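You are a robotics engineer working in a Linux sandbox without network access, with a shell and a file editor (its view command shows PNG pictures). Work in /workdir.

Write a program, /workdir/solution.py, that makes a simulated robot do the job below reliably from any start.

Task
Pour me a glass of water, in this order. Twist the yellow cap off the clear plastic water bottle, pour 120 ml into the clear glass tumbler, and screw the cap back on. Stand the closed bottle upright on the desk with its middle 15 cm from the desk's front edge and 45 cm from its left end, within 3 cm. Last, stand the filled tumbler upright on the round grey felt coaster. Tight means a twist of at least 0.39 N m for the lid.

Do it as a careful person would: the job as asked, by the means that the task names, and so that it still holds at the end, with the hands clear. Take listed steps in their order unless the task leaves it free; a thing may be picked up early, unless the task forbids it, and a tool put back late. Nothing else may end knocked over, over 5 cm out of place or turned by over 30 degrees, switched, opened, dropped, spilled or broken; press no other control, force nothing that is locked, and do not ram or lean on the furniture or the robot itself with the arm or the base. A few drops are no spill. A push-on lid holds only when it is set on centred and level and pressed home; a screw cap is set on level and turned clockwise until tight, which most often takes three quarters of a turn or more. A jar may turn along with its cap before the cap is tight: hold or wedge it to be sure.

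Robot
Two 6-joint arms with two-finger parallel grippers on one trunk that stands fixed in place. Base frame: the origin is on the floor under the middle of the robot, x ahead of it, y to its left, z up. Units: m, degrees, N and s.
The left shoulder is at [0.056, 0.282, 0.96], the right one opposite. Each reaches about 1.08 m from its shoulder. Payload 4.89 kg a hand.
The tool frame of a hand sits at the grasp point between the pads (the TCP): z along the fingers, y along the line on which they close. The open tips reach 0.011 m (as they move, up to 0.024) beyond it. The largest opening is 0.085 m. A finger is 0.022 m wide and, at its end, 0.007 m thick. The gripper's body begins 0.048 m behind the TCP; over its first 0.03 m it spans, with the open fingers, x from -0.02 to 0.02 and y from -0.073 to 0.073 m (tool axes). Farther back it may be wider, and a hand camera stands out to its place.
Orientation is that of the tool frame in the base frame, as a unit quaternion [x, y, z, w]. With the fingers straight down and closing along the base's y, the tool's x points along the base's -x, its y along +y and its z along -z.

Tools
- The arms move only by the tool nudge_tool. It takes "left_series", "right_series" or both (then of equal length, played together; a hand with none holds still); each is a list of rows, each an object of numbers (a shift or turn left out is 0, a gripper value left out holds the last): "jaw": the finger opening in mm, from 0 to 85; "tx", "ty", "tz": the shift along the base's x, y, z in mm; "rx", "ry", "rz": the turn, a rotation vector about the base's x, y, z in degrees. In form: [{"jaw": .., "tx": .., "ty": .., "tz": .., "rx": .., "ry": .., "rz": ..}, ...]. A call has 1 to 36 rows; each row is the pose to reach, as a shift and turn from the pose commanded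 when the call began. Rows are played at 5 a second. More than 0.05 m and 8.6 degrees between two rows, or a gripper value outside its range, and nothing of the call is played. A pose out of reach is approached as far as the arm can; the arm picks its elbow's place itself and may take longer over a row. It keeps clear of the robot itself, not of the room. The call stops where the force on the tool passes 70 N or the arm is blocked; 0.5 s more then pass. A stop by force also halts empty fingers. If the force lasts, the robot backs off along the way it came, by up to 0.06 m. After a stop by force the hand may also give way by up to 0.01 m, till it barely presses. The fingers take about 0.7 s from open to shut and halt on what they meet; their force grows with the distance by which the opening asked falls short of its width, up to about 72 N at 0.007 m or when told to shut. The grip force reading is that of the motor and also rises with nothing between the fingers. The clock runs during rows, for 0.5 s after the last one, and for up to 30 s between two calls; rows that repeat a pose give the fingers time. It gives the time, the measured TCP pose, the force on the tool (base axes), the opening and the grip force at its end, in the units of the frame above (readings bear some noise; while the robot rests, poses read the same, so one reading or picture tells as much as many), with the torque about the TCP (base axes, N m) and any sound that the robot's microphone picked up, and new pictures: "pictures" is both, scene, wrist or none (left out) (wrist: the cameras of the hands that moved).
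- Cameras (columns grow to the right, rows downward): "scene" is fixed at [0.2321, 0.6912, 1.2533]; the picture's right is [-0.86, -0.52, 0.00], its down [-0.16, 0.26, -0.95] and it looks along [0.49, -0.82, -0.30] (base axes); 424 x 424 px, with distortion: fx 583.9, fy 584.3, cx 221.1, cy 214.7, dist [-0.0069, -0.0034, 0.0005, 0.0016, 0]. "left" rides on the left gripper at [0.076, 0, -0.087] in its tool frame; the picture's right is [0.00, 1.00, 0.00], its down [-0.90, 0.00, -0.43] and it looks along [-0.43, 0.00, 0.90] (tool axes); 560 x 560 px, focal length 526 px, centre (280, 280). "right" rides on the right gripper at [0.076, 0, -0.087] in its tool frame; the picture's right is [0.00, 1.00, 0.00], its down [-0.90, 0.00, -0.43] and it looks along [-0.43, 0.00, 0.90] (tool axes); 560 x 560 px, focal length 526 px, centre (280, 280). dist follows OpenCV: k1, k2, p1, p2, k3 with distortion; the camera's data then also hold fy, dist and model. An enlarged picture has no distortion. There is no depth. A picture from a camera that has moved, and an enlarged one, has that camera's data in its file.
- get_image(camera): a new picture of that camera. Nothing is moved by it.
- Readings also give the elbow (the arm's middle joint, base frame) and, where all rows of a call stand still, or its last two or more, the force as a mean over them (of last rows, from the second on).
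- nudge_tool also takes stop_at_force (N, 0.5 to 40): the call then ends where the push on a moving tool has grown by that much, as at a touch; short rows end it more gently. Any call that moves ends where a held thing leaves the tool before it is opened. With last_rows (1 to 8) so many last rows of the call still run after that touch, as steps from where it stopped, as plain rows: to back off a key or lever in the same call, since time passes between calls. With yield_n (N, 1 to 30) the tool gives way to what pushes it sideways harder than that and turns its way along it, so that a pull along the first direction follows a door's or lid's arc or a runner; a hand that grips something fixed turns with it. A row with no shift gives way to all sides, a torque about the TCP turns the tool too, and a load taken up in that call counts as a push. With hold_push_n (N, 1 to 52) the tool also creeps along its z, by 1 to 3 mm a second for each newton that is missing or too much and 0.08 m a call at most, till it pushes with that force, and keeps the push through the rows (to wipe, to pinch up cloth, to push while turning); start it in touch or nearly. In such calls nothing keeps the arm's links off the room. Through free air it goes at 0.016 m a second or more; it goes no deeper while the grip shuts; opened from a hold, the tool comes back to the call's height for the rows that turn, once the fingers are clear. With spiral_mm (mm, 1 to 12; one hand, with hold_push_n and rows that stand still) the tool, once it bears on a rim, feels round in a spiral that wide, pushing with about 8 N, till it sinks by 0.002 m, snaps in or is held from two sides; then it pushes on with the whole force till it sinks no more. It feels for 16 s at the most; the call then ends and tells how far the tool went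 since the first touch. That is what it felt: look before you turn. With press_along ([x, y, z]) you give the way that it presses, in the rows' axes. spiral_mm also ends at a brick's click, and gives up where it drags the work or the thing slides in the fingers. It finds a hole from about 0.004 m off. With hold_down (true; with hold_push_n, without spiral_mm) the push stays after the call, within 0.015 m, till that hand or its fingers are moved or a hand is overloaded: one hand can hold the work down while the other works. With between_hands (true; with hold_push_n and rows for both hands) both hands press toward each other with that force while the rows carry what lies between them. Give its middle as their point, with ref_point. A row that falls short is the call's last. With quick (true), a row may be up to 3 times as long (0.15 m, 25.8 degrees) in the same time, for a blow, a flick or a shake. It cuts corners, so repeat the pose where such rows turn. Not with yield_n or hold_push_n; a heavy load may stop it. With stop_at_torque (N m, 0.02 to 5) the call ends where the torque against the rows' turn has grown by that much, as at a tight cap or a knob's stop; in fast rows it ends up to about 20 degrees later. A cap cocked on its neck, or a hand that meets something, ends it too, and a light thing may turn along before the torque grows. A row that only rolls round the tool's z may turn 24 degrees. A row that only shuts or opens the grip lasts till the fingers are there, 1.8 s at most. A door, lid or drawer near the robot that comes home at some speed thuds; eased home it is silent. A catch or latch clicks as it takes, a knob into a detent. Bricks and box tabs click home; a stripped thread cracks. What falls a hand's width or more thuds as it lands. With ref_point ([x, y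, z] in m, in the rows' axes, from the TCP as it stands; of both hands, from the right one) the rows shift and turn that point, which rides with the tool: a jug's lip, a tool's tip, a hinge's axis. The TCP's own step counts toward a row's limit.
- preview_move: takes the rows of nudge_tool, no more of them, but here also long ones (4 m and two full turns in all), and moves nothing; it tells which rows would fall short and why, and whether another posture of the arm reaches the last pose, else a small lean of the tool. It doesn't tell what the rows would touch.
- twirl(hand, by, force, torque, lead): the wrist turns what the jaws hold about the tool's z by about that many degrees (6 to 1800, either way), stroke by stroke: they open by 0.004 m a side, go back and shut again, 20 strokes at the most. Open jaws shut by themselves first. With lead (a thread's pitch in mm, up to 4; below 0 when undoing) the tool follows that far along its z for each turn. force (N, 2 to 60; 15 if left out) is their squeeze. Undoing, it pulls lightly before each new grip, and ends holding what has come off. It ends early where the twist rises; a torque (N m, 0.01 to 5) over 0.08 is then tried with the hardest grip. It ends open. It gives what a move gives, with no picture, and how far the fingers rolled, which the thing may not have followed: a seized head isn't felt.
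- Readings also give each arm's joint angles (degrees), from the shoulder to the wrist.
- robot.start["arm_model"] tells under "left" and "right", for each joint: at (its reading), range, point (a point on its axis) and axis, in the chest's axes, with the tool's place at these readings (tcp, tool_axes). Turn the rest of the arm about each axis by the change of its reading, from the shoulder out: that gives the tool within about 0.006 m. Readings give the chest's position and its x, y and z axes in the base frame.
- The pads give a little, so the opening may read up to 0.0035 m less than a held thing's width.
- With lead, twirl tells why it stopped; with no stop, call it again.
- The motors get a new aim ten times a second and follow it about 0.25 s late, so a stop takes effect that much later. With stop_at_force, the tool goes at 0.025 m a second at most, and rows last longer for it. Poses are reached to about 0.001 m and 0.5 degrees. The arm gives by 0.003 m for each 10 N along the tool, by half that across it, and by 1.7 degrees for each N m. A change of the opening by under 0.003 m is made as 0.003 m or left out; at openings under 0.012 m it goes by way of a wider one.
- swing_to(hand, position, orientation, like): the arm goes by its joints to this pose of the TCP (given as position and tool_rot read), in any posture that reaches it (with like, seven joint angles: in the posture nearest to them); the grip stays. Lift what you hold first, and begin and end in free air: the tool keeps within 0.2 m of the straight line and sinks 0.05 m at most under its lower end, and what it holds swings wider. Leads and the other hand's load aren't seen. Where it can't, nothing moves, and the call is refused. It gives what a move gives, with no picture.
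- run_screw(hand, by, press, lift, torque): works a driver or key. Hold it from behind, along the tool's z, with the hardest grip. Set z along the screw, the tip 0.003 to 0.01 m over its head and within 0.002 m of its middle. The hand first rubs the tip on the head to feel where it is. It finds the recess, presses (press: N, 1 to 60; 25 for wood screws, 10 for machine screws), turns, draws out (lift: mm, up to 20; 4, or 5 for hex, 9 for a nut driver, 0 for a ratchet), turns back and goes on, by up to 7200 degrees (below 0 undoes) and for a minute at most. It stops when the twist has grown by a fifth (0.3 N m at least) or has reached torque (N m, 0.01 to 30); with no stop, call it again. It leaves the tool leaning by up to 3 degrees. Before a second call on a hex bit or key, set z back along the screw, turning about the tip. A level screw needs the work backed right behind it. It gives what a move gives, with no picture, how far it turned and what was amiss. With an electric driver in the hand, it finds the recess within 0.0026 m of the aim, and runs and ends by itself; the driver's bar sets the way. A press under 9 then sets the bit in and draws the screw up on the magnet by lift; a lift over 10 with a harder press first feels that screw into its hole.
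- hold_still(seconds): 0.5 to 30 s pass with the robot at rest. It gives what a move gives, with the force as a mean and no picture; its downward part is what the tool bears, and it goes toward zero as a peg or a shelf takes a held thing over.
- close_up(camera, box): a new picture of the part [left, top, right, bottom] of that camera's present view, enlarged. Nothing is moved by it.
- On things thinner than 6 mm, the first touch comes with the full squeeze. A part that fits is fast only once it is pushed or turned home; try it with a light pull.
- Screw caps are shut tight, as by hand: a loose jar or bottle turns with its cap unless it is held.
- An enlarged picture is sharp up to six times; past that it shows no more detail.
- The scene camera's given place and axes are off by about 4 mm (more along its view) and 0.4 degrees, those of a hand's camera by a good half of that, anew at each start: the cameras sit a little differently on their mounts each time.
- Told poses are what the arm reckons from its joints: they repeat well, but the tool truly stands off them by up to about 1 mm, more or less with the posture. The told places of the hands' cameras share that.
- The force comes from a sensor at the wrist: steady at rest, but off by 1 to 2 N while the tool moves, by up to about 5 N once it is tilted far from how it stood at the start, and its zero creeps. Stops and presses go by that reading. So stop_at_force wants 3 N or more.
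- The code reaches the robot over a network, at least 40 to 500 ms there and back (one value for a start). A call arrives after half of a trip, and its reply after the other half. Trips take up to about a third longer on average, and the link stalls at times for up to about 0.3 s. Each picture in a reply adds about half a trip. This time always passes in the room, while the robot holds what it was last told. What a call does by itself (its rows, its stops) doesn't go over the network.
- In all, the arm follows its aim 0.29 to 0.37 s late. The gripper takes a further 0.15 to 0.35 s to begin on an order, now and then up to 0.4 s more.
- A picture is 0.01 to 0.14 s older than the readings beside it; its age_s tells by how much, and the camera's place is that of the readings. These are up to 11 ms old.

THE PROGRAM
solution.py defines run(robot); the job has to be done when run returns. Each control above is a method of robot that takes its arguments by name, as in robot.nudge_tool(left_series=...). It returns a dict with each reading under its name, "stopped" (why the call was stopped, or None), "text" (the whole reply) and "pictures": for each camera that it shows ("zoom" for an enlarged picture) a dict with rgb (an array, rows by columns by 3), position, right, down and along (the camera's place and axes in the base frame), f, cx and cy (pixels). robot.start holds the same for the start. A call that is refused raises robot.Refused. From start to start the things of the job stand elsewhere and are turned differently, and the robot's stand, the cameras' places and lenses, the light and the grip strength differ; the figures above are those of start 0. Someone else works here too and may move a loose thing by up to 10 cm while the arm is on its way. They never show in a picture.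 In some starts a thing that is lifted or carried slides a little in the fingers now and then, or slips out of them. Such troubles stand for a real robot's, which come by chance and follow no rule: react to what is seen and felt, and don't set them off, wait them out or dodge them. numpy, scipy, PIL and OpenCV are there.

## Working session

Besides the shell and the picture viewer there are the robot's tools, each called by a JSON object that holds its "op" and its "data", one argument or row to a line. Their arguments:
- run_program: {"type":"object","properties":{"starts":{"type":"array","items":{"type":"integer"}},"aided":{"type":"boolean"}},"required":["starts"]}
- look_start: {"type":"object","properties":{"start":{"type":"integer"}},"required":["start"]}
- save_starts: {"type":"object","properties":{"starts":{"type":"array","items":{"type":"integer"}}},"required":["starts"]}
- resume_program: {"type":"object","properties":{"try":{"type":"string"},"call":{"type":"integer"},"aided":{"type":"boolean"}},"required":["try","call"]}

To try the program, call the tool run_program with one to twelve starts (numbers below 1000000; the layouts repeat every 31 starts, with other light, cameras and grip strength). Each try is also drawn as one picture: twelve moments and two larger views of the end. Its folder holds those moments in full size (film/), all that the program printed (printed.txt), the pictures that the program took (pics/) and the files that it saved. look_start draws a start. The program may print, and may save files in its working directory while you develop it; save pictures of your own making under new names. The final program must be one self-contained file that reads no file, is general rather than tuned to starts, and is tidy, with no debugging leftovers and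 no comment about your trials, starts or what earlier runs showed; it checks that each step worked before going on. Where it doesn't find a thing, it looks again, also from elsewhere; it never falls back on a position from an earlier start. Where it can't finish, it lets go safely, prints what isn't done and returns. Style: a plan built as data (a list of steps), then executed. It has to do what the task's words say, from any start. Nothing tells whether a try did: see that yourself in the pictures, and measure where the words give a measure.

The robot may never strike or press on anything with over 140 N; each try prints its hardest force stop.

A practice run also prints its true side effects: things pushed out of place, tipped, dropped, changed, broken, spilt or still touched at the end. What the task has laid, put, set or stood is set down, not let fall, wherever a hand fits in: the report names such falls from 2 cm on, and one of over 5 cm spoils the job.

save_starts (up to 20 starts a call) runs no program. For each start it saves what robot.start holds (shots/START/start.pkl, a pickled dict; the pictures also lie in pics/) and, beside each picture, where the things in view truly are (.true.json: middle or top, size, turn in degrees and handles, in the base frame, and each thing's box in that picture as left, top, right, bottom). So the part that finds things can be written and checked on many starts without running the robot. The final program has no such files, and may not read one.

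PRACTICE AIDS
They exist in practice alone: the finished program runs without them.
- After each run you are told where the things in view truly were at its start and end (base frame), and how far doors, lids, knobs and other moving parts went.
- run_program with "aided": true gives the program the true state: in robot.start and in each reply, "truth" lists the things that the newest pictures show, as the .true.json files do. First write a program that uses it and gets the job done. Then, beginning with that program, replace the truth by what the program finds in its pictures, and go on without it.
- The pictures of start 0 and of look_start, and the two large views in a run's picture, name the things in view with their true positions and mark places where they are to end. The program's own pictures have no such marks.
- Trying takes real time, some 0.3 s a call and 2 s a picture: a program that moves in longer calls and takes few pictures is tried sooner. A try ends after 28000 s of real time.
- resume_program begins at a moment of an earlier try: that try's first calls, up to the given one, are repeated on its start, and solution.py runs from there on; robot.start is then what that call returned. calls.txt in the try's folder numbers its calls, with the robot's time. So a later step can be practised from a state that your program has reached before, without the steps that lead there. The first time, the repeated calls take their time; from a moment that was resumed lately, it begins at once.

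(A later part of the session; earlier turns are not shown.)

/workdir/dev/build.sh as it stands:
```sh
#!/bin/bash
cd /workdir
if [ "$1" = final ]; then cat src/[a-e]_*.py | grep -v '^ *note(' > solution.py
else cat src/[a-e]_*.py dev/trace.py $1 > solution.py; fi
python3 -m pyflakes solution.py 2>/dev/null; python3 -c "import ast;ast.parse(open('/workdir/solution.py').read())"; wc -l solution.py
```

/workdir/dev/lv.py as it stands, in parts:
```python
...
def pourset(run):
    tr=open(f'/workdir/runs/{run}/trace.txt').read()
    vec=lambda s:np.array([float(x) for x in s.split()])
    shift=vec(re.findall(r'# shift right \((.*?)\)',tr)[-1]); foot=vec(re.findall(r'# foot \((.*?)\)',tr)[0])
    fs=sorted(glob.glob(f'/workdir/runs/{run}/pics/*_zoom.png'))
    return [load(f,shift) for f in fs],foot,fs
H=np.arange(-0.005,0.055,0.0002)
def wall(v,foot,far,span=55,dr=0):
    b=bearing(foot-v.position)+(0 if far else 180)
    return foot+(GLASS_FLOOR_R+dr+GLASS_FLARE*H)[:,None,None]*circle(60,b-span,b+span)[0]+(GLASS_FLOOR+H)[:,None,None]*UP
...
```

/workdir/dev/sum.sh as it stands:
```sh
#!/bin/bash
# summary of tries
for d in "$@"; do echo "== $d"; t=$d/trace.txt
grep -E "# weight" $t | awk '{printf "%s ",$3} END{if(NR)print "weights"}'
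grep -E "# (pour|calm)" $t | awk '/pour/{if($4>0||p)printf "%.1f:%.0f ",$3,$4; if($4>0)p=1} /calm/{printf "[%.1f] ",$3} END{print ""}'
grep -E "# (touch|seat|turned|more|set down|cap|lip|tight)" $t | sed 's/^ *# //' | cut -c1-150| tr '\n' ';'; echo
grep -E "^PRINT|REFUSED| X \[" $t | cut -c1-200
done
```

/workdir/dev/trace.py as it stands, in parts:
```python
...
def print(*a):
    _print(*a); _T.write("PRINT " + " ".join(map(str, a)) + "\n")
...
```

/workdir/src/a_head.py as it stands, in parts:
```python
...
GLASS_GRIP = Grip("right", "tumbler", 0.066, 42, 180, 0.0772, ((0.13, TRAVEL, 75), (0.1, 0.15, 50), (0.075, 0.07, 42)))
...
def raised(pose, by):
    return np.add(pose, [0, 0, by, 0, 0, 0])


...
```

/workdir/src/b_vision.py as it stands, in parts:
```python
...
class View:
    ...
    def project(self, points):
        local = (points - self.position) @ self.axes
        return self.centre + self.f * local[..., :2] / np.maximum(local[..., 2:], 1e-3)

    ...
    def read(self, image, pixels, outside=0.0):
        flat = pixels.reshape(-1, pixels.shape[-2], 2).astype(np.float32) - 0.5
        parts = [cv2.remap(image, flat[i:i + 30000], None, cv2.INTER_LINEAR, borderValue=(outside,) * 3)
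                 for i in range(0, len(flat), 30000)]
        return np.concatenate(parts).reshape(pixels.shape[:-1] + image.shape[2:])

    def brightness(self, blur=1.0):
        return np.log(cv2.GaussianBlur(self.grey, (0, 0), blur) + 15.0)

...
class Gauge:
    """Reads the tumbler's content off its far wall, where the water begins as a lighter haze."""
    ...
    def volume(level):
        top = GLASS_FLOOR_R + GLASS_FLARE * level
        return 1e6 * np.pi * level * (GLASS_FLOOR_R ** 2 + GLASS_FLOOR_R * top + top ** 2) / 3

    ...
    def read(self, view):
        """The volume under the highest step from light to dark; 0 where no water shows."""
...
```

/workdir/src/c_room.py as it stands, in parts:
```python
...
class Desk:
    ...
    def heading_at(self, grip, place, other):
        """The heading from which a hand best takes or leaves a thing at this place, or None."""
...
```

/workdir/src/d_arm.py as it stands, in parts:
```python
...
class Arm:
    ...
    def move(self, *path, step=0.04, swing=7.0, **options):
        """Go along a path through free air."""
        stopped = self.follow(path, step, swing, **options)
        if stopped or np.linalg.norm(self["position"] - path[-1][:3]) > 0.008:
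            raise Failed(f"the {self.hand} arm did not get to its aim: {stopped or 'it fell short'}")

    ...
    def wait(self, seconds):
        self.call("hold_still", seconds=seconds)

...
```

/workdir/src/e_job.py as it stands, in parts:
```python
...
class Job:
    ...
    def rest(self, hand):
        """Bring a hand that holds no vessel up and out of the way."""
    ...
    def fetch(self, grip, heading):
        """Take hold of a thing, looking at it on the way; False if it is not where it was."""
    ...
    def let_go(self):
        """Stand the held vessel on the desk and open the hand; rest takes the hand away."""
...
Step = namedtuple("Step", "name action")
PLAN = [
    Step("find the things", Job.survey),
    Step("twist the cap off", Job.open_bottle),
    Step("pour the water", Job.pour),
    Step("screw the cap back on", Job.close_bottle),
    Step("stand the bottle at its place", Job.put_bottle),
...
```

View /workdir/pics/m1.png

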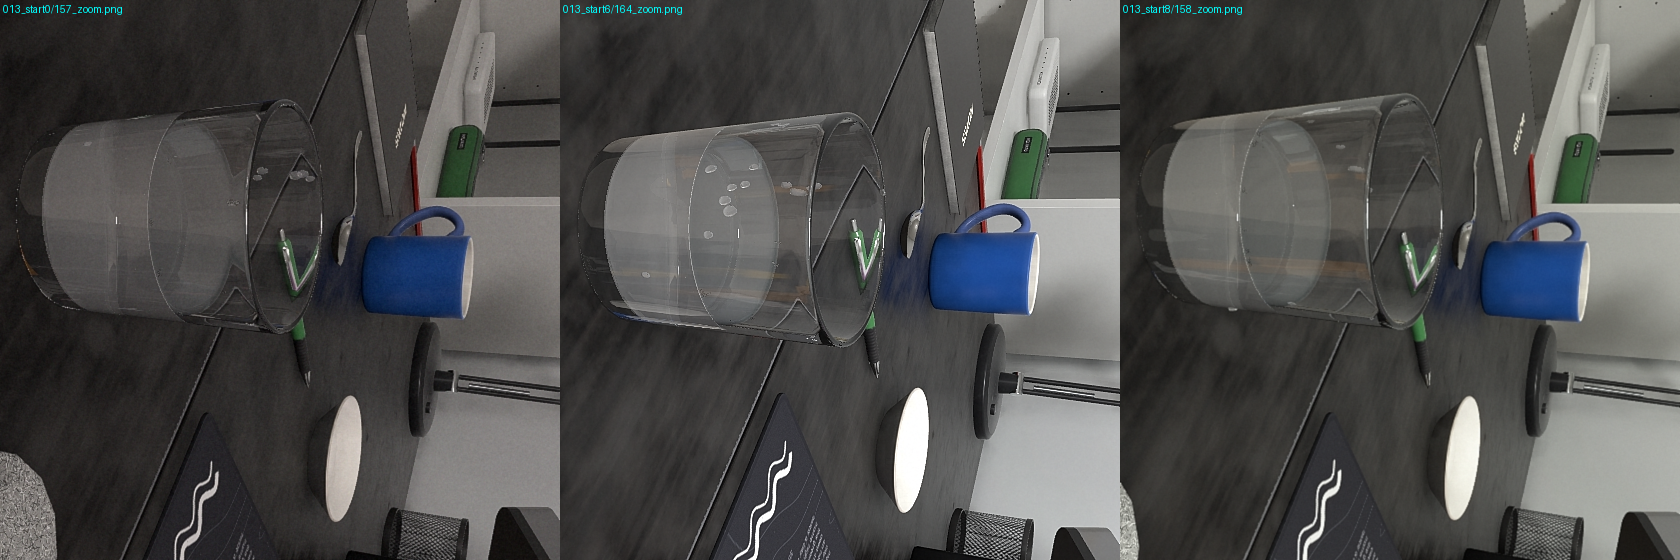

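```bash
cd /workdir/dev; cat tv.py | head -40; cat > t13.py <<'E'
from lv import *
rows=[]
for run in ('013_start0','013_start6','013_start8'):
    V,foot,fs=pourset(run); v=V[-1]
    tr=open(f'/workdir/runs/{run}/trace.txt').read()
    rw=np.array([[float(x) for x in m.split()] for m in re.findall(r'# rw (.*)',tr)])
    i0=np.flatnonzero(rw[:,2]>rw[1:4,2].mean()+0.03)[0] if run!='013_start0' else 9
    pre=rw[1:i0]; post=rw[-5:]
    A=np.r_[np.c_[pre[:,0],np.ones(len(pre)),np.zeros(len(pre))],np.c_[post[:,0],np.ones(5),np.ones(5)]]
    sol=np.linalg.lstsq(A,np.r_[pre[:,2],post[:,2]],rcond=None)[0]
    print(run,'drift',sol[0],'ml',sol[2]/9.81e-3)
    strips=[]
    for far in (1,0):
        P=wall(v,foot,far,55,-0.0015*far)
        U=v.read(v.brightness(0.8),v.project(P))
        prof=np.median(U,1); d=np.convolve(prof,np.r_[-np.ones(4),0,np.ones(4)]/4,'same')
        pk=[k for k in range(5,len(d)-5) if abs(d[k])==np.abs(d[k-4:k+5]).max() and abs(d[k])>0.04]
        print(' far' if far else ' near',[(round(H[k]*1000,1),round(float(d[k]),2),round(float(Gauge.volume(H[k])))) for k in pk])
        im=np.clip((U[::-1]-U.min())/(np.ptp(U))*255,0,255).astype(np.uint8)
        strips.append(cv2.resize(im,(300,600)))
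    rows.append(np.hstack(strips))
cv2.imwrite('/workdir/pics/m1.png',np.hstack(rows))
E
python3 t13.py
```

```text
import sys,json,time,glob
def note(*a): pass
exec(''.join(open(f).read() for f in sorted(glob.glob('/workdir/src/[a-e]_*.py'))))
np.set_printoptions(precision=1,suppress=True,linewidth=200)
def load(f,shift=np.zeros(3)):
    d=json.load(open(f.replace('.png','.json'))); d={k:(np.array(v) if isinstance(v,list) else v) for k,v in d.items()}
    d['rgb']=cv2.imread(f)[:,:,::-1].copy(); return View.of(d,shift)
def truth(i):
    T={}
    for c in ['scene','left','right']:
        for t in json.load(open(f'/workdir/shots/{i%31}/pics/000_{c}.true.json'))['things']: T.setdefault(t['name'],np.array(t.get('centre',t.get('top')))[:2])
    return T
013_start0 drift -0.003517293386592732 ml 142.80974872441877
 far [(np.float64(43.6), 0.07, 158), (np.float64(45.6), 0.06, 166), (np.float64(50.6), 0.17, 186)]
 near [(np.float64(-0.0), -0.37, 0), (np.float64(43.2), -0.09, 157), (np.float64(44.4), 0.13, 162)]
013_start6 drift -0.0013840367497143806 ml 130.16017136278768
 far [(np.float64(35.8), 0.08, 128), (np.float64(37.8), 0.13, 136), (np.float64(49.8), -0.07, 183), (np.float64(51.6), 0.14, 190)]
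 near [(np.float64(0.4), -0.48, 1), (np.float64(35.0), -0.08, 125), (np.float64(36.4), 0.14, 131)]
013_start8 drift -0.0006552229667866867 ml 113.60542524489387
 far [(np.float64(32.6), 0.07, 116), (np.float64(35.0), 0.09, 125), (np.float64(49.8), -0.05, 183), (np.float64(51.6), 0.08, 190)]
 near [(np.float64(-0.0), -0.41, 0), (np.float64(29.0), 0.04, 103), (np.float64(32.0), -0.07, 114), (np.float64(33.4), 0.14, 119)]
```

View /workdir/pics/m1.png

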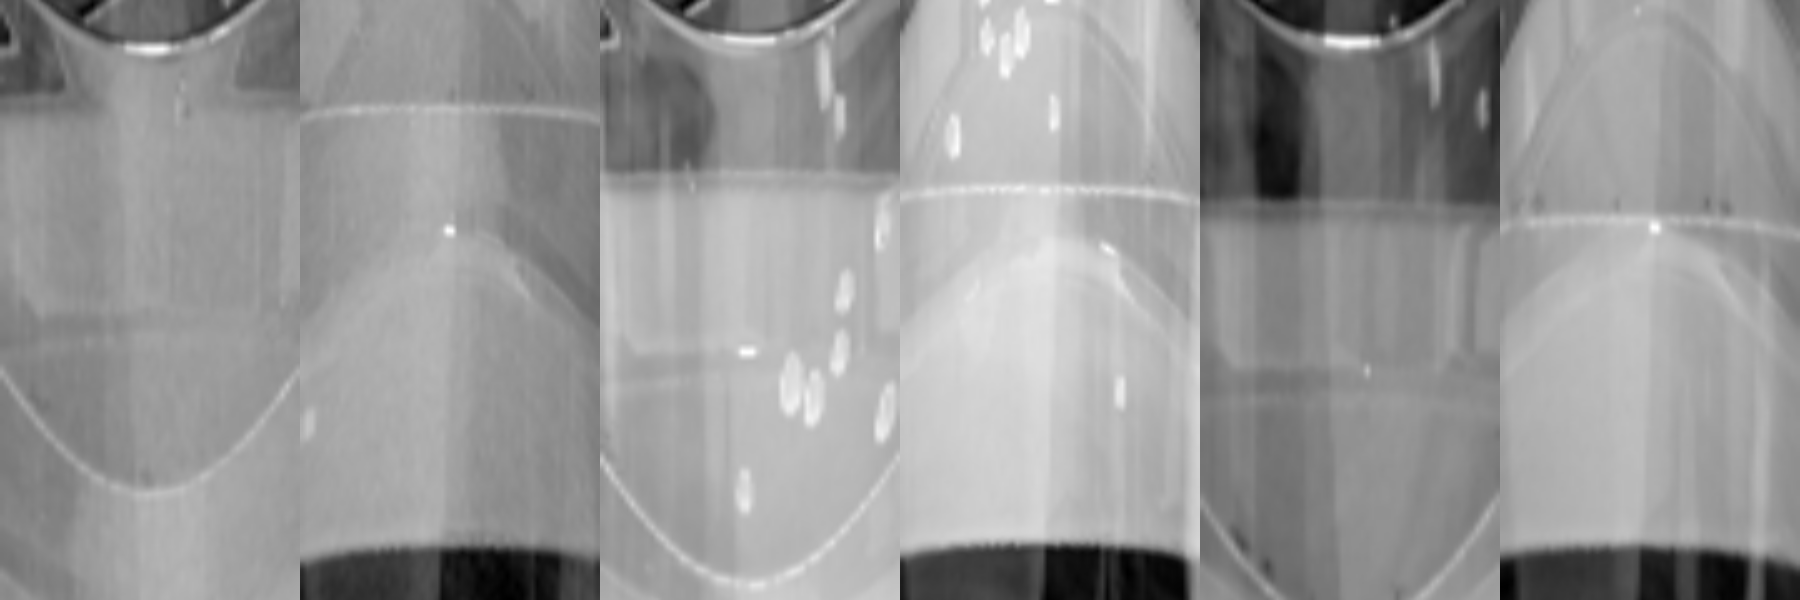

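```bash
cd /workdir; cat > dev/dump.py <<'E'


def _dump(job):
    R, P = job.right, job.desk.places
    h = job.desk.heading_at(GLASS_GRIP, P["tumbler"], ("bottle", P["bottle"]))
    if h is None or not job.fetch(GLASS_GRIP, h): return
    home = R.pose
    R.move(raised(home, 0.26))
    up = R.pose
    R.move(np.r_[0.72, -0.3, up[2], 0, 42, 180])
    R.move(np.r_[0.72, -0.3, up[2], 0, 15, 180], np.r_[0.72, -0.3, up[2], 0, 15, 20])
    R.wait(6)
    R.move(np.r_[0.72, -0.3, up[2], 0, 42, 180], up)
    R.move(raised(home, 0.02)); job.aloft = True
    job.let_go(); job.rest("right")
PLAN.append(Step("dump", _dump))
E
dev/build.sh dev/dump.py
```

```text
1402 solution.py
```

{"op": "run_program", "data": {
  "starts": [17,24,13,12],
  "aided": true
}}

```text
start 17: the program ran to its end; ended at 346 s after 243 calls; force stops 0; side effects: tumbler tipped; spilled 115 ml or g; tumbler was dropped, not set down; something was spilt; picture: runs/014_start17/film.png
truly, at the start (base frame, m): water bottle middle [0.729, 0.085, 0.856], turned 37.0 degrees; tumbler middle [0.888, 0.164, 0.796], turned 89.0 degrees; grey felt coaster middle [0.742, -0.207, 0.752], turned -82.0 degrees; lid middle [0.729, 0.085, 0.96], turned 36.0 degrees
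truly, at the end (base frame, m): water bottle middle [0.829, 0.049, 0.856], turned 39.0 degrees; tumbler middle [0.862, -0.15, 0.788], turned 112.0 degrees; grey felt coaster middle [0.742, -0.207, 0.752], turned -82.0 degrees
truly, parts that move: control key slides from 0 (shut) to 4 (open) mm: -0 at the start, -0 to -0 on the way, -0 at the end; menu key slides from 0 (shut) to 4 (open) mm: -0 at the start, -0 to -0 on the way, -0 at the end; shift key slides from 0 (shut) to 4 (open) mm: -0 at the start, -0 to -0 on the way, -0 at the end; alt key slides from 0 (shut) to 4 (open) mm: -0 at the start, -0 to -0 on the way, -0 at the end; caps lock key slides from 0 (shut) to 4 (open) mm: -0 at the start, -0 to -0 on the way, -0 at the end; z key slides from 0 (shut) to 4 (open) mm: -0 at the start, -0 to -0 on the way, -0 at the end; tab key slides from 0 (shut) to 4 (open) mm: -0 at the start, -0 to -0 on the way, -0 at the end; a key slides from 0 (shut) to 4 (open) mm: -0 at the start, -0 to -0 on the way, -0 at the end
The tumbler holds 121 ml.
Could not dump: the right arm did not get to its aim: stopped in row 8 (right hand): the held thing left the tool; the commanded pose is now the measured one.
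The tumbler stands elsewhere; planning anew.
Done.

start 24: the program ran to its end; ended at 352 s after 222 calls; force stops 0; side effects: spilled 112 ml or g; something was spilt; picture: runs/014_start24/film.png
truly, at the start (base frame, m): water bottle middle [0.725, 0.148, 0.856], turned 49.0 degrees; tumbler middle [0.946, 0.218, 0.796], turned -77.0 degrees; grey felt coaster middle [0.735, -0.217, 0.752], turned 50.0 degrees; lid middle [0.725, 0.148, 0.96], turned 49.0 degrees
truly, at the end (base frame, m): water bottle middle [0.828, 0.097, 0.856], turned 52.0 degrees; tumbler middle [0.736, -0.217, 0.801], turned -90.0 degrees; grey felt coaster middle [0.735, -0.217, 0.752], turned 50.0 degrees; lid middle [0.828, 0.097, 0.96], turned 120.0 degrees
truly, parts that move: remote battery cover slides from 0 (shut) to 50 (open) mm: 0 at the start, 0 to 0 on the way, 0 at the end; remote sleep button slides from 0 (shut) to 2 (open) mm: -0 at the start, -0 to -0 on the way, -0 at the end; remote timer button slides from 0 (shut) to 2 (open) mm: -0 at the start, -0 to -0 on the way, -0 at the end; remote fan button slides from 0 (shut) to 2 (open) mm: -0 at the start, -0 to -0 on the way, -0 at the end; remote swing button slides from 0 (shut) to 2 (open) mm: -0 at the start, -0 to -0 on the way, -0 at the end; remote plus button slides from 0 (shut) to 2 (open) mm: -0 at the start, -0 to -0 on the way, -0 at the end; remote minus button slides from 0 (shut) to 2 (open) mm: -0 at the start, -0 to -0 on the way, -0 at the end; control key slides from 0 (shut) to 4 (open) mm: -0 at the start, -0 to -0 on the way, -0 at the end
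The tumbler holds 125 ml.
Done.

start 13: the program ran to its end; ended at 336 s after 201 calls; force stops 0; side effects: spilled 105 ml or g; something was spilt; picture: runs/014_start13/film.png
truly, at the start (base frame, m): water bottle middle [0.849, -0.021, 0.856], turned -1.0 degrees; tumbler middle [0.727, -0.048, 0.796], turned -63.0 degrees; grey felt coaster middle [0.805, -0.324, 0.752], turned -50.0 degrees; lid middle [0.849, -0.021, 0.96], turned -1.0 degrees
truly, at the end (base frame, m): water bottle middle [0.78, 0.05, 0.856], turned 1.0 degrees; tumbler middle [0.806, -0.324, 0.801], turned -83.0 degrees; desk front strip top [0.76, -0.6, 0.75], turned -90.0 degrees; grey felt coaster middle [0.805, -0.324, 0.752], turned -50.0 degrees; lid middle [0.78, 0.05, 0.96], turned 75.0 degrees
truly, parts that move: remote timer button slides from 0 (shut) to 2 (open) mm: -0 at the start, -0 to -0 on the way, -0 at the end; remote sleep button slides from 0 (shut) to 2 (open) mm: -0 at the start, -0 to -0 on the way, -0 at the end; remote fan button slides from 0 (shut) to 2 (open) mm: -0 at the start, -0 to -0 on the way, -0 at the end; remote swing button slides from 0 (shut) to 2 (open) mm: -0 at the start, -0 to -0 on the way, -0 at the end; phone side button slides from 0 (shut) to 1 (open) mm: -0 at the start, -0 to -0 on the way, -0 at the end; control key slides from 0 (shut) to 4 (open) mm: -0 at the start, -0 to -0 on the way, -0 at the end; menu key slides from 0 (shut) to 4 (open) mm: -0 at the start, -0 to -0 on the way, -0 at the end; shift key slides from 0 (shut) to 4 (open) mm: -0 at the start, -0 to -0 on the way, -0 at the end
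The tumbler holds 119 ml.
Done.

start 12: the program ran to its end; ended at 330 s after 217 calls; force stops 0; side effects: spilled 113 ml or g; something was spilt; picture: runs/014_start12/film.png
truly, at the start (base frame, m): water bottle middle [0.843, 0.052, 0.856], turned 52.0 degrees; tumbler middle [0.932, -0.227, 0.796], turned 51.0 degrees; grey felt coaster middle [0.788, -0.384, 0.752], turned 26.0 degrees; lid middle [0.843, 0.052, 0.96], turned 52.0 degrees
truly, at the end (base frame, m): water bottle middle [0.83, 0.004, 0.856], turned 47.0 degrees; tumbler middle [0.788, -0.381, 0.801], turned 34.0 degrees; grey felt coaster middle [0.788, -0.384, 0.752], turned 26.0 degrees
truly, parts that move: remote timer button slides from 0 (shut) to 2 (open) mm: -0 at the start, -0 to -0 on the way, -0 at the end; remote sleep button slides from 0 (shut) to 2 (open) mm: -0 at the start, -0 to -0 on the way, -0 at the end; control key slides from 0 (shut) to 4 (open) mm: -0 at the start, -0 to -0 on the way, -0 at the end; remote swing button slides from 0 (shut) to 2 (open) mm: -0 at the start, -0 to -0 on the way, -0 at the end; remote battery cover slides from 0 (shut) to 50 (open) mm: 0 at the start, 0 to 0 on the way, 0 at the end; remote fan button slides from 0 (shut) to 2 (open) mm: -0 at the start, -0 to -0 on the way, -0 at the end; remote minus button slides from 0 (shut) to 2 (open) mm: -0 at the start, -0 to -0 on the way, -0 at the end; menu key slides from 0 (shut) to 4 (open) mm: -0 at the start, -0 to -0 on the way, -0 at the end
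The tumbler stands elsewhere; planning anew.
The tumbler holds 119 ml.
Done.
```

```bash
cd /workdir; dev/sum.sh runs/014_start*; grep -n -B6 -A4 "left the tool" runs/014_start17/trace.txt | cut -c1-260
```

```text
== runs/014_start12
78.5:21 78.5:28 78.5:36 79.2:43 79.9:45 80.6:55 81.3:66 81.3:76 81.3:80 81.9:85 82.5:92 82.5:101 82.5:108 82.5:111 82.5:114 82.5:118 82.5:119 82.9:122 83.2:126 [119.4] 
set down 0.0004;set down -0.0001;cap slid -0.0000;lip (0.0018 0.0000 -0.0014) (0.0000 0.0000 0.0000);lip (0.0019 0.0000 -0.0016) (0.0000 0.0000 0.0000);lip (0.0023 0.0000 -0.0014) (0.0000 0.0000 0.0000);lip (0.0000 0.0000 -0.0005) (0.0000 0.0000 0.0000);lip (0.0000 0.0000 -0.0005) (0.0000 0.0000 0.0000);lip (0.0000 0.0000 -0.0007) (0.0000 0.0000 0.0000);lip (0.0000 0.0000 -0.0007) (0.0000 0.0000 0.0000);lip (0.0000 0.0000 -0.0006) (0.0000 0.0000 0.0000);lip (0.0000 0.0000 -0.0006) (0.0000 0.0000 0.0000);lip (0.0000 0.0000 -0.0008) (0.0000 0.0000 0.0000);lip (0.0000 0.0000 -0.0010) (0.0000 0.0000 0.0000);lip (0.0000 0.0000 -0.0009) (0.0000 0.0000 0.0000);lip (0.0000 0.0000 -0.0008) (0.0000 0.0000 0.0000);lip (-0.0000 0.0000 -0.0008) (0.0000 0.0000 0.0000);lip (0.0000 0.0000 -0.0009) (0.0000 0.0000 0.0000);lip (-0.0000 0.0000 -0.0007) (0.0000 0.0000 0.0000);lip (-0.0000 0.0000 -0.0009) (0.0000 0.0000 0.0000);lip (-0.0000 0.0000 -0.0010) (0.0000 0.0000 0.0000);lip (-0.0000 0.0000 -0.0011) (0.0000 0.0000 0.0000);lip (-0.0000 0.0000 -0.0012) (0.0000 0.0000 0.0000);lip (-0.0000 0.0000 -0.0011) (0.0000 0.0000 0.0000);lip (-0.0000 0.0000 -0.0008) (0.0000 0.0000 0.0000);lip (-0.0000 0.0000 -0.0009) (0.0000 0.0000 0.0000);lip (-0.0000 0.0000 -0.0013) (0.0000 0.0000 0.0000);lip (-0.0000 0.0000 -0.0012) (0.0000 0.0000 0.0000);lip (-0.0000 0.0000 -0.0011) (0.0000 0.0000 0.0000);lip (-0.0000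 0.0000 -0.0012) (0.0000 0.0000 0.0000);lip (-0.0000 0.0000 -0.0009) (0.0000 0.0000 0.0000);lip (-0.0000 0.0000 -0.0008) (0.0000 0.0000 0.0000);lip (-0.0000 0.0000 -0.0009) (0.0000 0.0000 0.0000);lip (-0.0000 0.0000 -0.0013) (0.0000 0.0000 0.0000);lip (0.0000 0.0000 -0.0006) (0.0000 0.0000 0.0000);set down 0.0001;cap slid -0.0001;touch 0.0006;tight 274.8075 (0.0000 0.3500 0.4900 0.5600) 0.2228;set down 0.0001;set down 0.0010;set down 0.0001;
PRINT The tumbler stands elsewhere; planning anew.
PRINT The tumbler holds 119 ml.
PRINT Done.
== runs/014_start13
75.5:19 76.2:24 76.2:28 76.9:33 77.6:41 78.3:44 79.0:51 79.7:61 80.4:70 81.1:83 81.1:93 81.1:97 81.1:98 81.5:99 81.9:106 82.3:113 82.3:119 [119.1] 
set down 0.0005;set down -0.0002;cap slid 0.0010;lip (0.0005 0.0000 -0.0033) (0.0000 0.0000 0.0000);lip (0.0006 0.0000 -0.0034) (0.0000 0.0000 0.0000);lip (0.0010 0.0000 -0.0032) (0.0000 0.0000 0.0000);lip (0.0000 0.0000 -0.0028) (0.0000 0.0000 0.0000);lip (0.0000 0.0000 -0.0027) (0.0000 0.0000 0.0000);lip (0.0000 0.0000 -0.0027) (0.0000 0.0000 0.0000);lip (0.0000 0.0000 -0.0026) (0.0000 0.0000 0.0000);lip (0.0000 0.0000 -0.0027) (0.0000 0.0000 0.0000);lip (0.0000 0.0000 -0.0027) (0.0000 0.0000 0.0000);lip (0.0000 0.0000 -0.0029) (0.0000 0.0000 0.0000);lip (0.0000 0.0000 -0.0029) (0.0000 0.0000 0.0000);lip (0.0000 0.0000 -0.0028) (0.0000 0.0000 0.0000);lip (0.0000 0.0000 -0.0029) (0.0000 0.0000 0.0000);lip (0.0000 0.0000 -0.0029) (0.0000 0.0000 0.0000);lip (0.0000 0.0000 -0.0030) (0.0000 0.0000 0.0000);lip (0.0000 0.0000 -0.0027) (0.0000 0.0000 0.0000);lip (-0.0000 0.0000 -0.0026) (0.0000 0.0000 0.0000);lip (-0.0000 0.0000 -0.0028) (0.0000 0.0000 0.0000);lip (-0.0000 0.0000 -0.0026) (0.0000 0.0000 0.0000);lip (-0.0000 0.0000 -0.0027) (0.0000 0.0000 0.0000);lip (-0.0000 0.0000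 -0.0028) (0.0000 0.0000 0.0000);lip (-0.0000 0.0000 -0.0030) (0.0000 0.0000 0.0000);lip (-0.0000 0.0000 -0.0030) (0.0000 0.0000 0.0000);lip (-0.0000 0.0000 -0.0029) (0.0000 0.0000 0.0000);lip (-0.0000 0.0000 -0.0031) (0.0000 0.0000 0.0000);lip (-0.0000 0.0000 -0.0027) (0.0000 0.0000 0.0000);lip (-0.0000 0.0000 -0.0027) (0.0000 0.0000 0.0000);lip (0.0000 0.0000 -0.0028) (0.0000 0.0000 0.0000);set down -0.0001;cap slid 0.0009;touch 0.0012;tight 274.8075 (0.0000 0.2300 0.4900 0.5900) 0.2223;set down 0.0000;set down 0.0003;set down 0.0002;
PRINT The tumbler holds 119 ml.
PRINT Done.
== runs/014_start17
83.0:25 83.0:40 83.0:53 83.0:59 83.0:62 83.7:62 84.4:72 85.1:81 85.1:94 85.1:101 85.1:105 85.1:109 85.1:113 85.1:117 85.1:116 85.4:115 85.7:121 85.7:128 [121.3] 
set down 0.0199;set down 0.0212;set down 0.0005;cap slid 0.0038;lip (0.0012 0.0000 -0.0012) (0.0000 0.0000 0.0000);lip (0.0021 0.0000 -0.0013) (0.0000 0.0000 0.0000);lip (0.0027 0.0000 -0.0013) (0.0000 0.0000 0.0000);lip (0.0000 0.0000 -0.0003) (0.0000 0.0000 0.0000);lip (0.0000 0.0000 -0.0003) (0.0000 0.0000 0.0000);lip (0.0000 0.0000 -0.0005) (0.0000 0.0000 0.0000);lip (0.0000 0.0000 -0.0005) (0.0000 0.0000 0.0000);lip (0.0000 0.0000 -0.0006) (0.0000 0.0000 0.0000);lip (0.0000 0.0000 -0.0005) (0.0000 0.0000 0.0000);lip (0.0000 0.0000 -0.0008) (0.0000 0.0000 0.0000);lip (0.0000 0.0000 -0.0009) (0.0000 0.0000 0.0000);lip (0.0000 0.0000 -0.0008) (0.0000 0.0000 0.0000);lip (0.0000 0.0000 -0.0009) (0.0000 0.0000 0.0000);lip (-0.0000 0.0000 -0.0006) (0.0000 0.0000 0.0000);lip (-0.0000 0.0000 -0.0009) (0.0000 0.0000 0.0000);lip (-0.0000 0.0000 -0.0007) (0.0000 0.0000 0.0000);lip (-0.0000 0.0000 -0.0009) (0.0000 0.0000 0.0000);lip (-0.0000 0.0000 -0.0009) (0.0000 0.0000 0.0000);lip (-0.0000 0.0000 -0.0008) (0.0000 0.0000 0.0000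);lip (-0.0000 0.0000 -0.0005) (0.0000 0.0000 0.0000);lip (-0.0000 0.0000 -0.0008) (0.0000 0.0000 0.0000);lip (-0.0000 0.0000 -0.0009) (0.0000 0.0000 0.0000);lip (-0.0000 0.0000 -0.0009) (0.0000 0.0000 0.0000);lip (-0.0000 0.0000 -0.0011) (0.0000 0.0000 0.0000);lip (-0.0000 0.0000 -0.0009) (0.0000 0.0000 0.0000);lip (-0.0000 0.0000 -0.0007) (0.0000 0.0000 0.0000);lip (-0.0000 0.0000 -0.0011) (0.0000 0.0000 0.0000);lip (-0.0000 0.0000 -0.0009) (0.0000 0.0000 0.0000);lip (-0.0000 0.0000 -0.0010) (0.0000 0.0000 0.0000);lip (-0.0000 0.0000 -0.0008) (0.0000 0.0000 0.0000);lip (-0.0000 0.0000 -0.0007) (0.0000 0.0000 0.0000);lip (-0.0000 0.0000 -0.0010) (0.0000 0.0000 0.0000);lip (-0.0000 0.0000 -0.0008) (0.0000 0.0000 0.0000);lip (0.0000 0.0000 -0.0003) (0.0000 0.0000 0.0000);set down 0.0004;cap slid 0.0156;touch 0.0004;tight 276.8199 (0.0000 0.0500 0.4800 0.5500 0.6000) 0.2069;set down 0.0005;set down 0.0006;
PRINT The tumbler holds 121 ml.
216 t=304.9 [1134] nudge  r n=8  p=[0.7381, -0.2087, 1.0796] j6=-10.2 w=0.07 F=[1.9, 3.0, 0.9] M=[-0.32, 0.37, -0.2] STOP stopped in row 8 (right hand): the held thing left the tool; the commanded pos
PRINT Could not dump: the right arm did not get to its aim: stopped in row 8 (right hand): the held thing left the tool; the commanded pose is now the measured one.
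PRINT The tumbler stands elsewhere; planning anew.
PRINT Done.
== runs/014_start24
78.5:19 78.5:24 78.5:31 79.2:39 79.9:43 80.6:53 81.3:59 82.0:72 82.0:82 82.0:88 82.0:92 82.5:96 82.9:104 82.9:109 82.9:114 82.9:113 83.3:115 83.6:120 83.6:124 [125.5] 
set down -0.0001;set down 0.0007;set down -0.0002;cap slid -0.0012;lip (0.0003 0.0000 -0.0024) (0.0000 0.0000 0.0000);lip (0.0002 0.0000 -0.0024) (0.0000 0.0000 0.0000);lip (0.0006 0.0000 -0.0024) (0.0000 0.0000 0.0000);lip (0.0000 0.0000 -0.0021) (0.0000 0.0000 0.0000);lip (0.0000 0.0000 -0.0020) (0.0000 0.0000 0.0000);lip (0.0000 0.0000 -0.0021) (0.0000 0.0000 0.0000);lip (0.0000 0.0000 -0.0025) (0.0000 0.0000 0.0000);lip (0.0000 0.0000 -0.0024) (0.0000 0.0000 0.0000);lip (0.0000 0.0000 -0.0023) (0.0000 0.0000 0.0000);lip (0.0000 0.0000 -0.0025) (0.0000 0.0000 0.0000);lip (0.0000 0.0000 -0.0024) (0.0000 0.0000 0.0000);lip (0.0000 0.0000 -0.0023) (0.0000 0.0000 0.0000);lip (0.0000 0.0000 -0.0024) (0.0000 0.0000 0.0000);lip (0.0000 0.0000 -0.0021) (0.0000 0.0000 0.0000);lip (0.0000 0.0000 -0.0023) (0.0000 0.0000 0.0000);lip (0.0000 0.0000 -0.0024) (0.0000 0.0000 0.0000);lip (0.0000 0.0000 -0.0022) (0.0000 0.0000 0.0000);lip (0.0000 0.0000 -0.0024) (0.0000 0.0000 0.0000);lip (0.0000 0.0000 -0.0025) (0.0000 0.0000 0.0000);lip (0.0000 0.0000 -0.0025) (0.0000 0.0000 0.0000);lip (-0.0000 0.0000 -0.0025) (0.0000 0.0000 0.0000);lip (0.0000 0.0000 -0.0026) (0.0000 0.0000 0.0000);lip (0.0000 0.0000 -0.0022) (0.0000 0.0000 0.0000);lip (0.0000 0.0000 -0.0025) (0.0000 0.0000 0.0000);lip (0.0000 0.0000 -0.0024) (0.0000 0.0000 0.0000);lip (0.0000 0.0000 -0.0022) (0.0000 0.0000 0.0000);lip (-0.0000 0.0000 -0.0027) (0.0000 0.0000 0.0000);lip (0.0000 0.0000 -0.0024) (0.0000 0.0000 0.0000);lip (0.0000 0.0000 -0.0020) (0.0000 0.0000 0.0000);lip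 (0.0000 0.0000 -0.0024) (0.0000 0.0000 0.0000);lip (-0.0000 0.0000 -0.0022) (0.0000 0.0000 0.0000);lip (0.0000 0.0000 -0.0021) (0.0000 0.0000 0.0000);set down -0.0003;cap slid 0.0093;touch -0.0007;tight 272.8323 (0.0000 0.3500 0.5200 0.5800) 0.2121;set down -0.0001;set down 0.0002;set down 0.0015;
PRINT The tumbler holds 125 ml.
PRINT Done.
471-212 t=None [1107] get_i {'camera': 'right'}
472-   # glass (0.7380 -0.2085) 0.5215
473-   # found tumbler (0.7380 -0.2085)
474-213 t=296.6 [1109] nudge  r n=2  p=[0.6665, -0.2312, 0.8206] j6=-11.6 w=0.0853 F=[1.4, 2.9, 0.6] M=[-0.28, 0.28, -0.2]
475-214 t=300.5 [1115] nudge {'stop_at_force': 6.0} r n=16  p=[0.7376, -0.2085, 0.8208] j6=-10.3 w=0.0853 F=[1.4, 2.4, 1.0] M=[-0.25, 0.34, -0.19]
476-215 t=302.9 [1121] nudge  r n=2 69.7 p=[0.7374, -0.2086, 0.821] j6=-10.2 w=0.0767 F=[1.3, 2.5, 1.0] M=[-0.25, 0.32, -0.2]
477:216 t=304.9 [1134] nudge  r n=8  p=[0.7381, -0.2087, 1.0796] j6=-10.2 w=0.07 F=[1.9, 3.0, 0.9] M=[-0.32, 0.37, -0.2] STOP stopped in row 8 (right hand): the held thing left the tool; the commanded pose is now the measured one X ['heard: thud']
478:PRINT Could not dump: the right arm did not get to its aim: stopped in row 8 (right hand): the held thing left the tool; the commanded pose is now the measured one.
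479-217 t=306.5 [1142] nudge  r n=2 85.0 p=[0.7376, -0.2085, 1.0796] j6=-10.2 w=0.0848 F=[1.4, 2.5, 0.4] M=[-0.25, 0.26, -0.17]
480-218 t=311.2 [1163] nudge  r n=20  p=[0.613, -0.2467, 1.0606] j6=-14.5 w=0.0848 F=[0.6, 0.0, 0.6] M=[-0.01, 0.14, 0.0]
481-219 t=313.1 [1177] nudge  r n=6  p=[0.5008, -0.3306, 1.15] j6=-5.9 w=0.0848 F=[0.3, 0.0, -0.3] M=[-0.01, 0.07, 0.02]
482-220 t=315.2 [1185] nudge  l n=7  p=[0.5199, 0.1199, 1.1496] j6=16.2 w=0.0853 F=[-1.9, -0.9, 0.9] M=[0.08, 0.0, 0.07]
```

View /workdir/runs/014_start17/film.png

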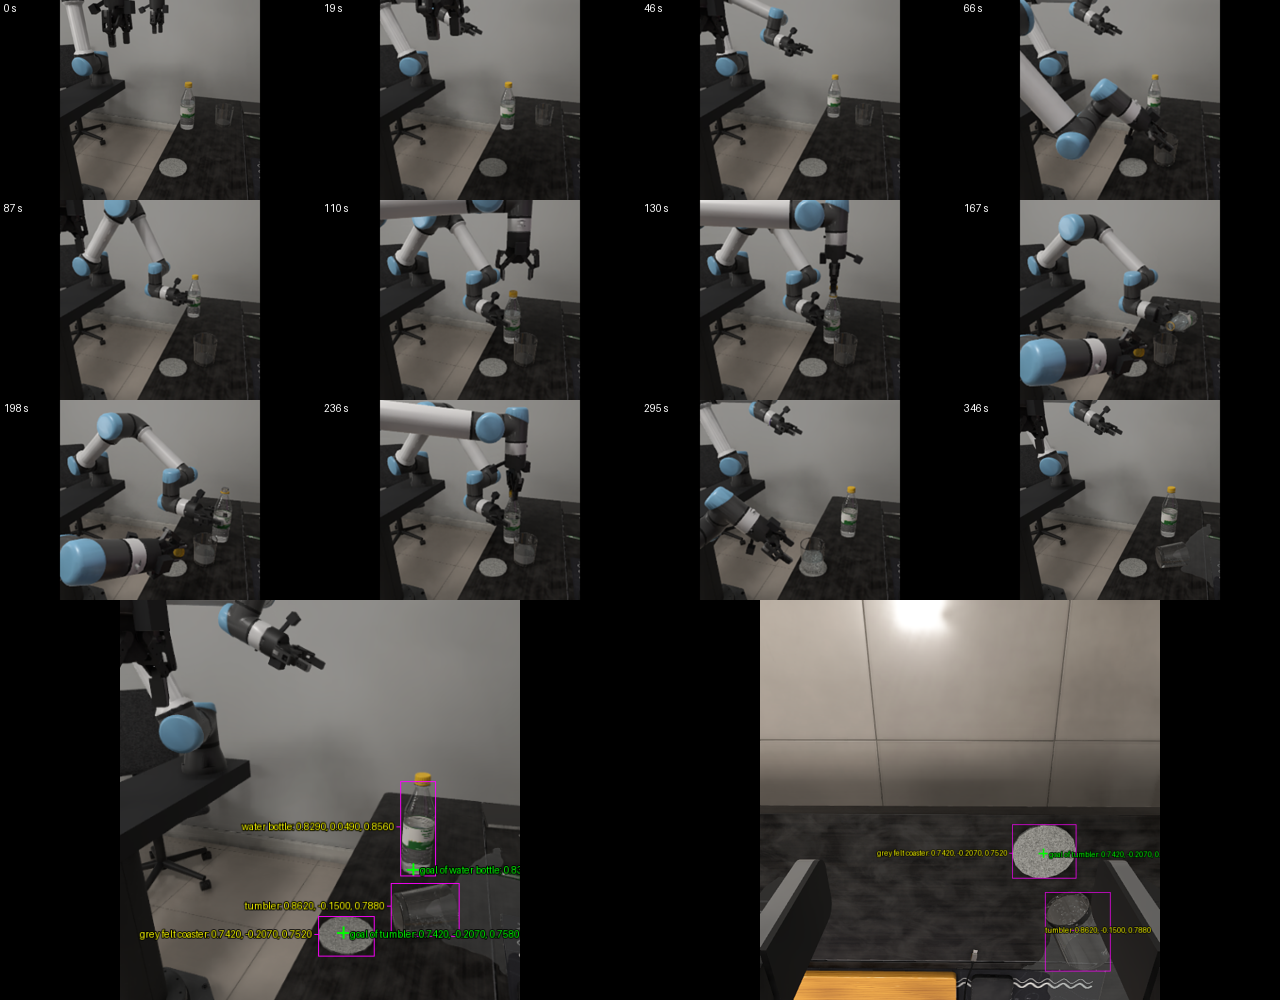

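```bash
cd /workdir; sed -i 's/|cap|lip|tight/|cap|tight/' dev/sum.sh; cd dev; cat > t14.py <<'E'
from lv import *
rows=[]
for run in sys.argv[1:]:
    V,foot,fs=pourset(run); print(run, foot*1000)
    col=[]
    for v in (V[-2],V[-1]):
      strips=[]
      for far in (1,0):
        P=wall(v,foot,far,55,-0.0015*far)
        U=v.read(v.brightness(0.8),v.project(P))-V[0].read(V[0].brightness(0.8),V[0].project(P))
        prof=np.median(U,1); d=np.convolve(prof,np.r_[-np.ones(4),0,np.ones(4)]/4,'same')
        pk=[k for k in range(5,len(d)-5) if abs(d[k])==np.abs(d[k-4:k+5]).max() and abs(d[k])>0.035]
        print(' far' if far else ' near',[(round(float(H[k])*1000,1),round(float(d[k]),2),round(float(Gauge.volume(H[k])))) for k in pk])
        im=np.clip((U[::-1]+0.15)/0.8*255,0,255).astype(np.uint8)
        strips.append(cv2.resize(im,(220,450)))
      col.append(np.hstack(strips))
    rows.append(np.vstack(col))
cv2.imwrite('/workdir/pics/m1.png',np.hstack(rows))
E
python3 t14.py 014_start12 014_start17 014_start13 014_start24
```

```text
014_start12 [ 840.5 -179.1  752.3]
 far [(-3.0, 0.05, -10), (-1.0, -0.06, -3), (2.2, -0.07, 7), (4.0, 0.06, 14), (29.6, 0.04, 105), (33.6, -0.07, 120), (35.0, 0.17, 125)]
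 near [(-1.8, -0.41, -6), (-0.0, 0.12, 0), (31.6, -0.12, 113), (33.0, 0.11, 118)]
 far [(-3.0, 0.05, -10), (-1.0, -0.07, -3), (2.2, -0.07, 7), (4.0, 0.05, 14), (31.8, 0.07, 113), (33.8, 0.09, 121)]
 near [(-0.8, -0.37, -3), (32.2, 0.15, 115)]
014_start17 [ 836.4 -136.6  752.6]
 far [(-3.2, 0.07, -11), (-1.8, -0.05, -6), (1.8, -0.12, 6), (30.4, 0.05, 108), (31.6, 0.04, 113), (35.6, 0.2, 128)]
 near [(-2.0, -0.4, -7), (-0.0, 0.13, 0), (29.6, 0.05, 105), (32.6, -0.08, 116), (33.8, 0.11, 121)]
 far [(-3.6, 0.09, -12), (-1.6, -0.05, -5), (-0.4, -0.05, -1), (1.8, -0.12, 6), (32.0, 0.08, 114), (34.2, 0.14, 122)]
 near [(-0.8, -0.35, -3), (29.6, 0.04, 105), (32.8, 0.14, 117), (37.6, -0.04, 135)]
014_start13 [ 791.3 -139.1  750.6]
 far [(-1.6, -0.05, -5), (1.8, -0.1, 6), (9.4, -0.04, 32), (30.0, 0.06, 107), (33.4, 0.41, 119)]
 near [(-1.6, -0.33, -5), (0.4, 0.11, 1), (29.6, -0.19, 105), (31.6, 0.08, 113), (33.4, -0.05, 119), (39.4, -0.05, 142), (48.6, 0.04, 178)]
 far [(-2.0, -0.04, -7), (1.8, -0.09, 6), (31.4, 0.06, 112), (33.6, 0.12, 120), (50.6, -0.05, 186)]
 near [(-1.0, -0.35, -3), (32.4, 0.15, 116), (36.0, -0.04, 129)]
014_start24 [833.3 -99.2 751.6]
 far [(-1.2, -0.06, -4), (1.8, -0.09, 6), (34.8, 0.29, 125), (50.0, -0.05, 184), (51.2, 0.05, 188)]
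 near [(-1.2, -0.33, -4), (0.6, 0.1, 2), (31.2, -0.25, 111), (35.6, -0.04, 128)]
 far [(-3.2, 0.07, -11), (-1.4, -0.04, -5), (2.0, -0.08, 7), (17.6, -0.05, 61), (19.0, 0.05, 66), (33.4, 0.08, 119), (35.4, 0.12, 127)]
 near [(-0.6, -0.35, -2), (33.0, -0.08, 118), (34.2, 0.15, 122)]
```

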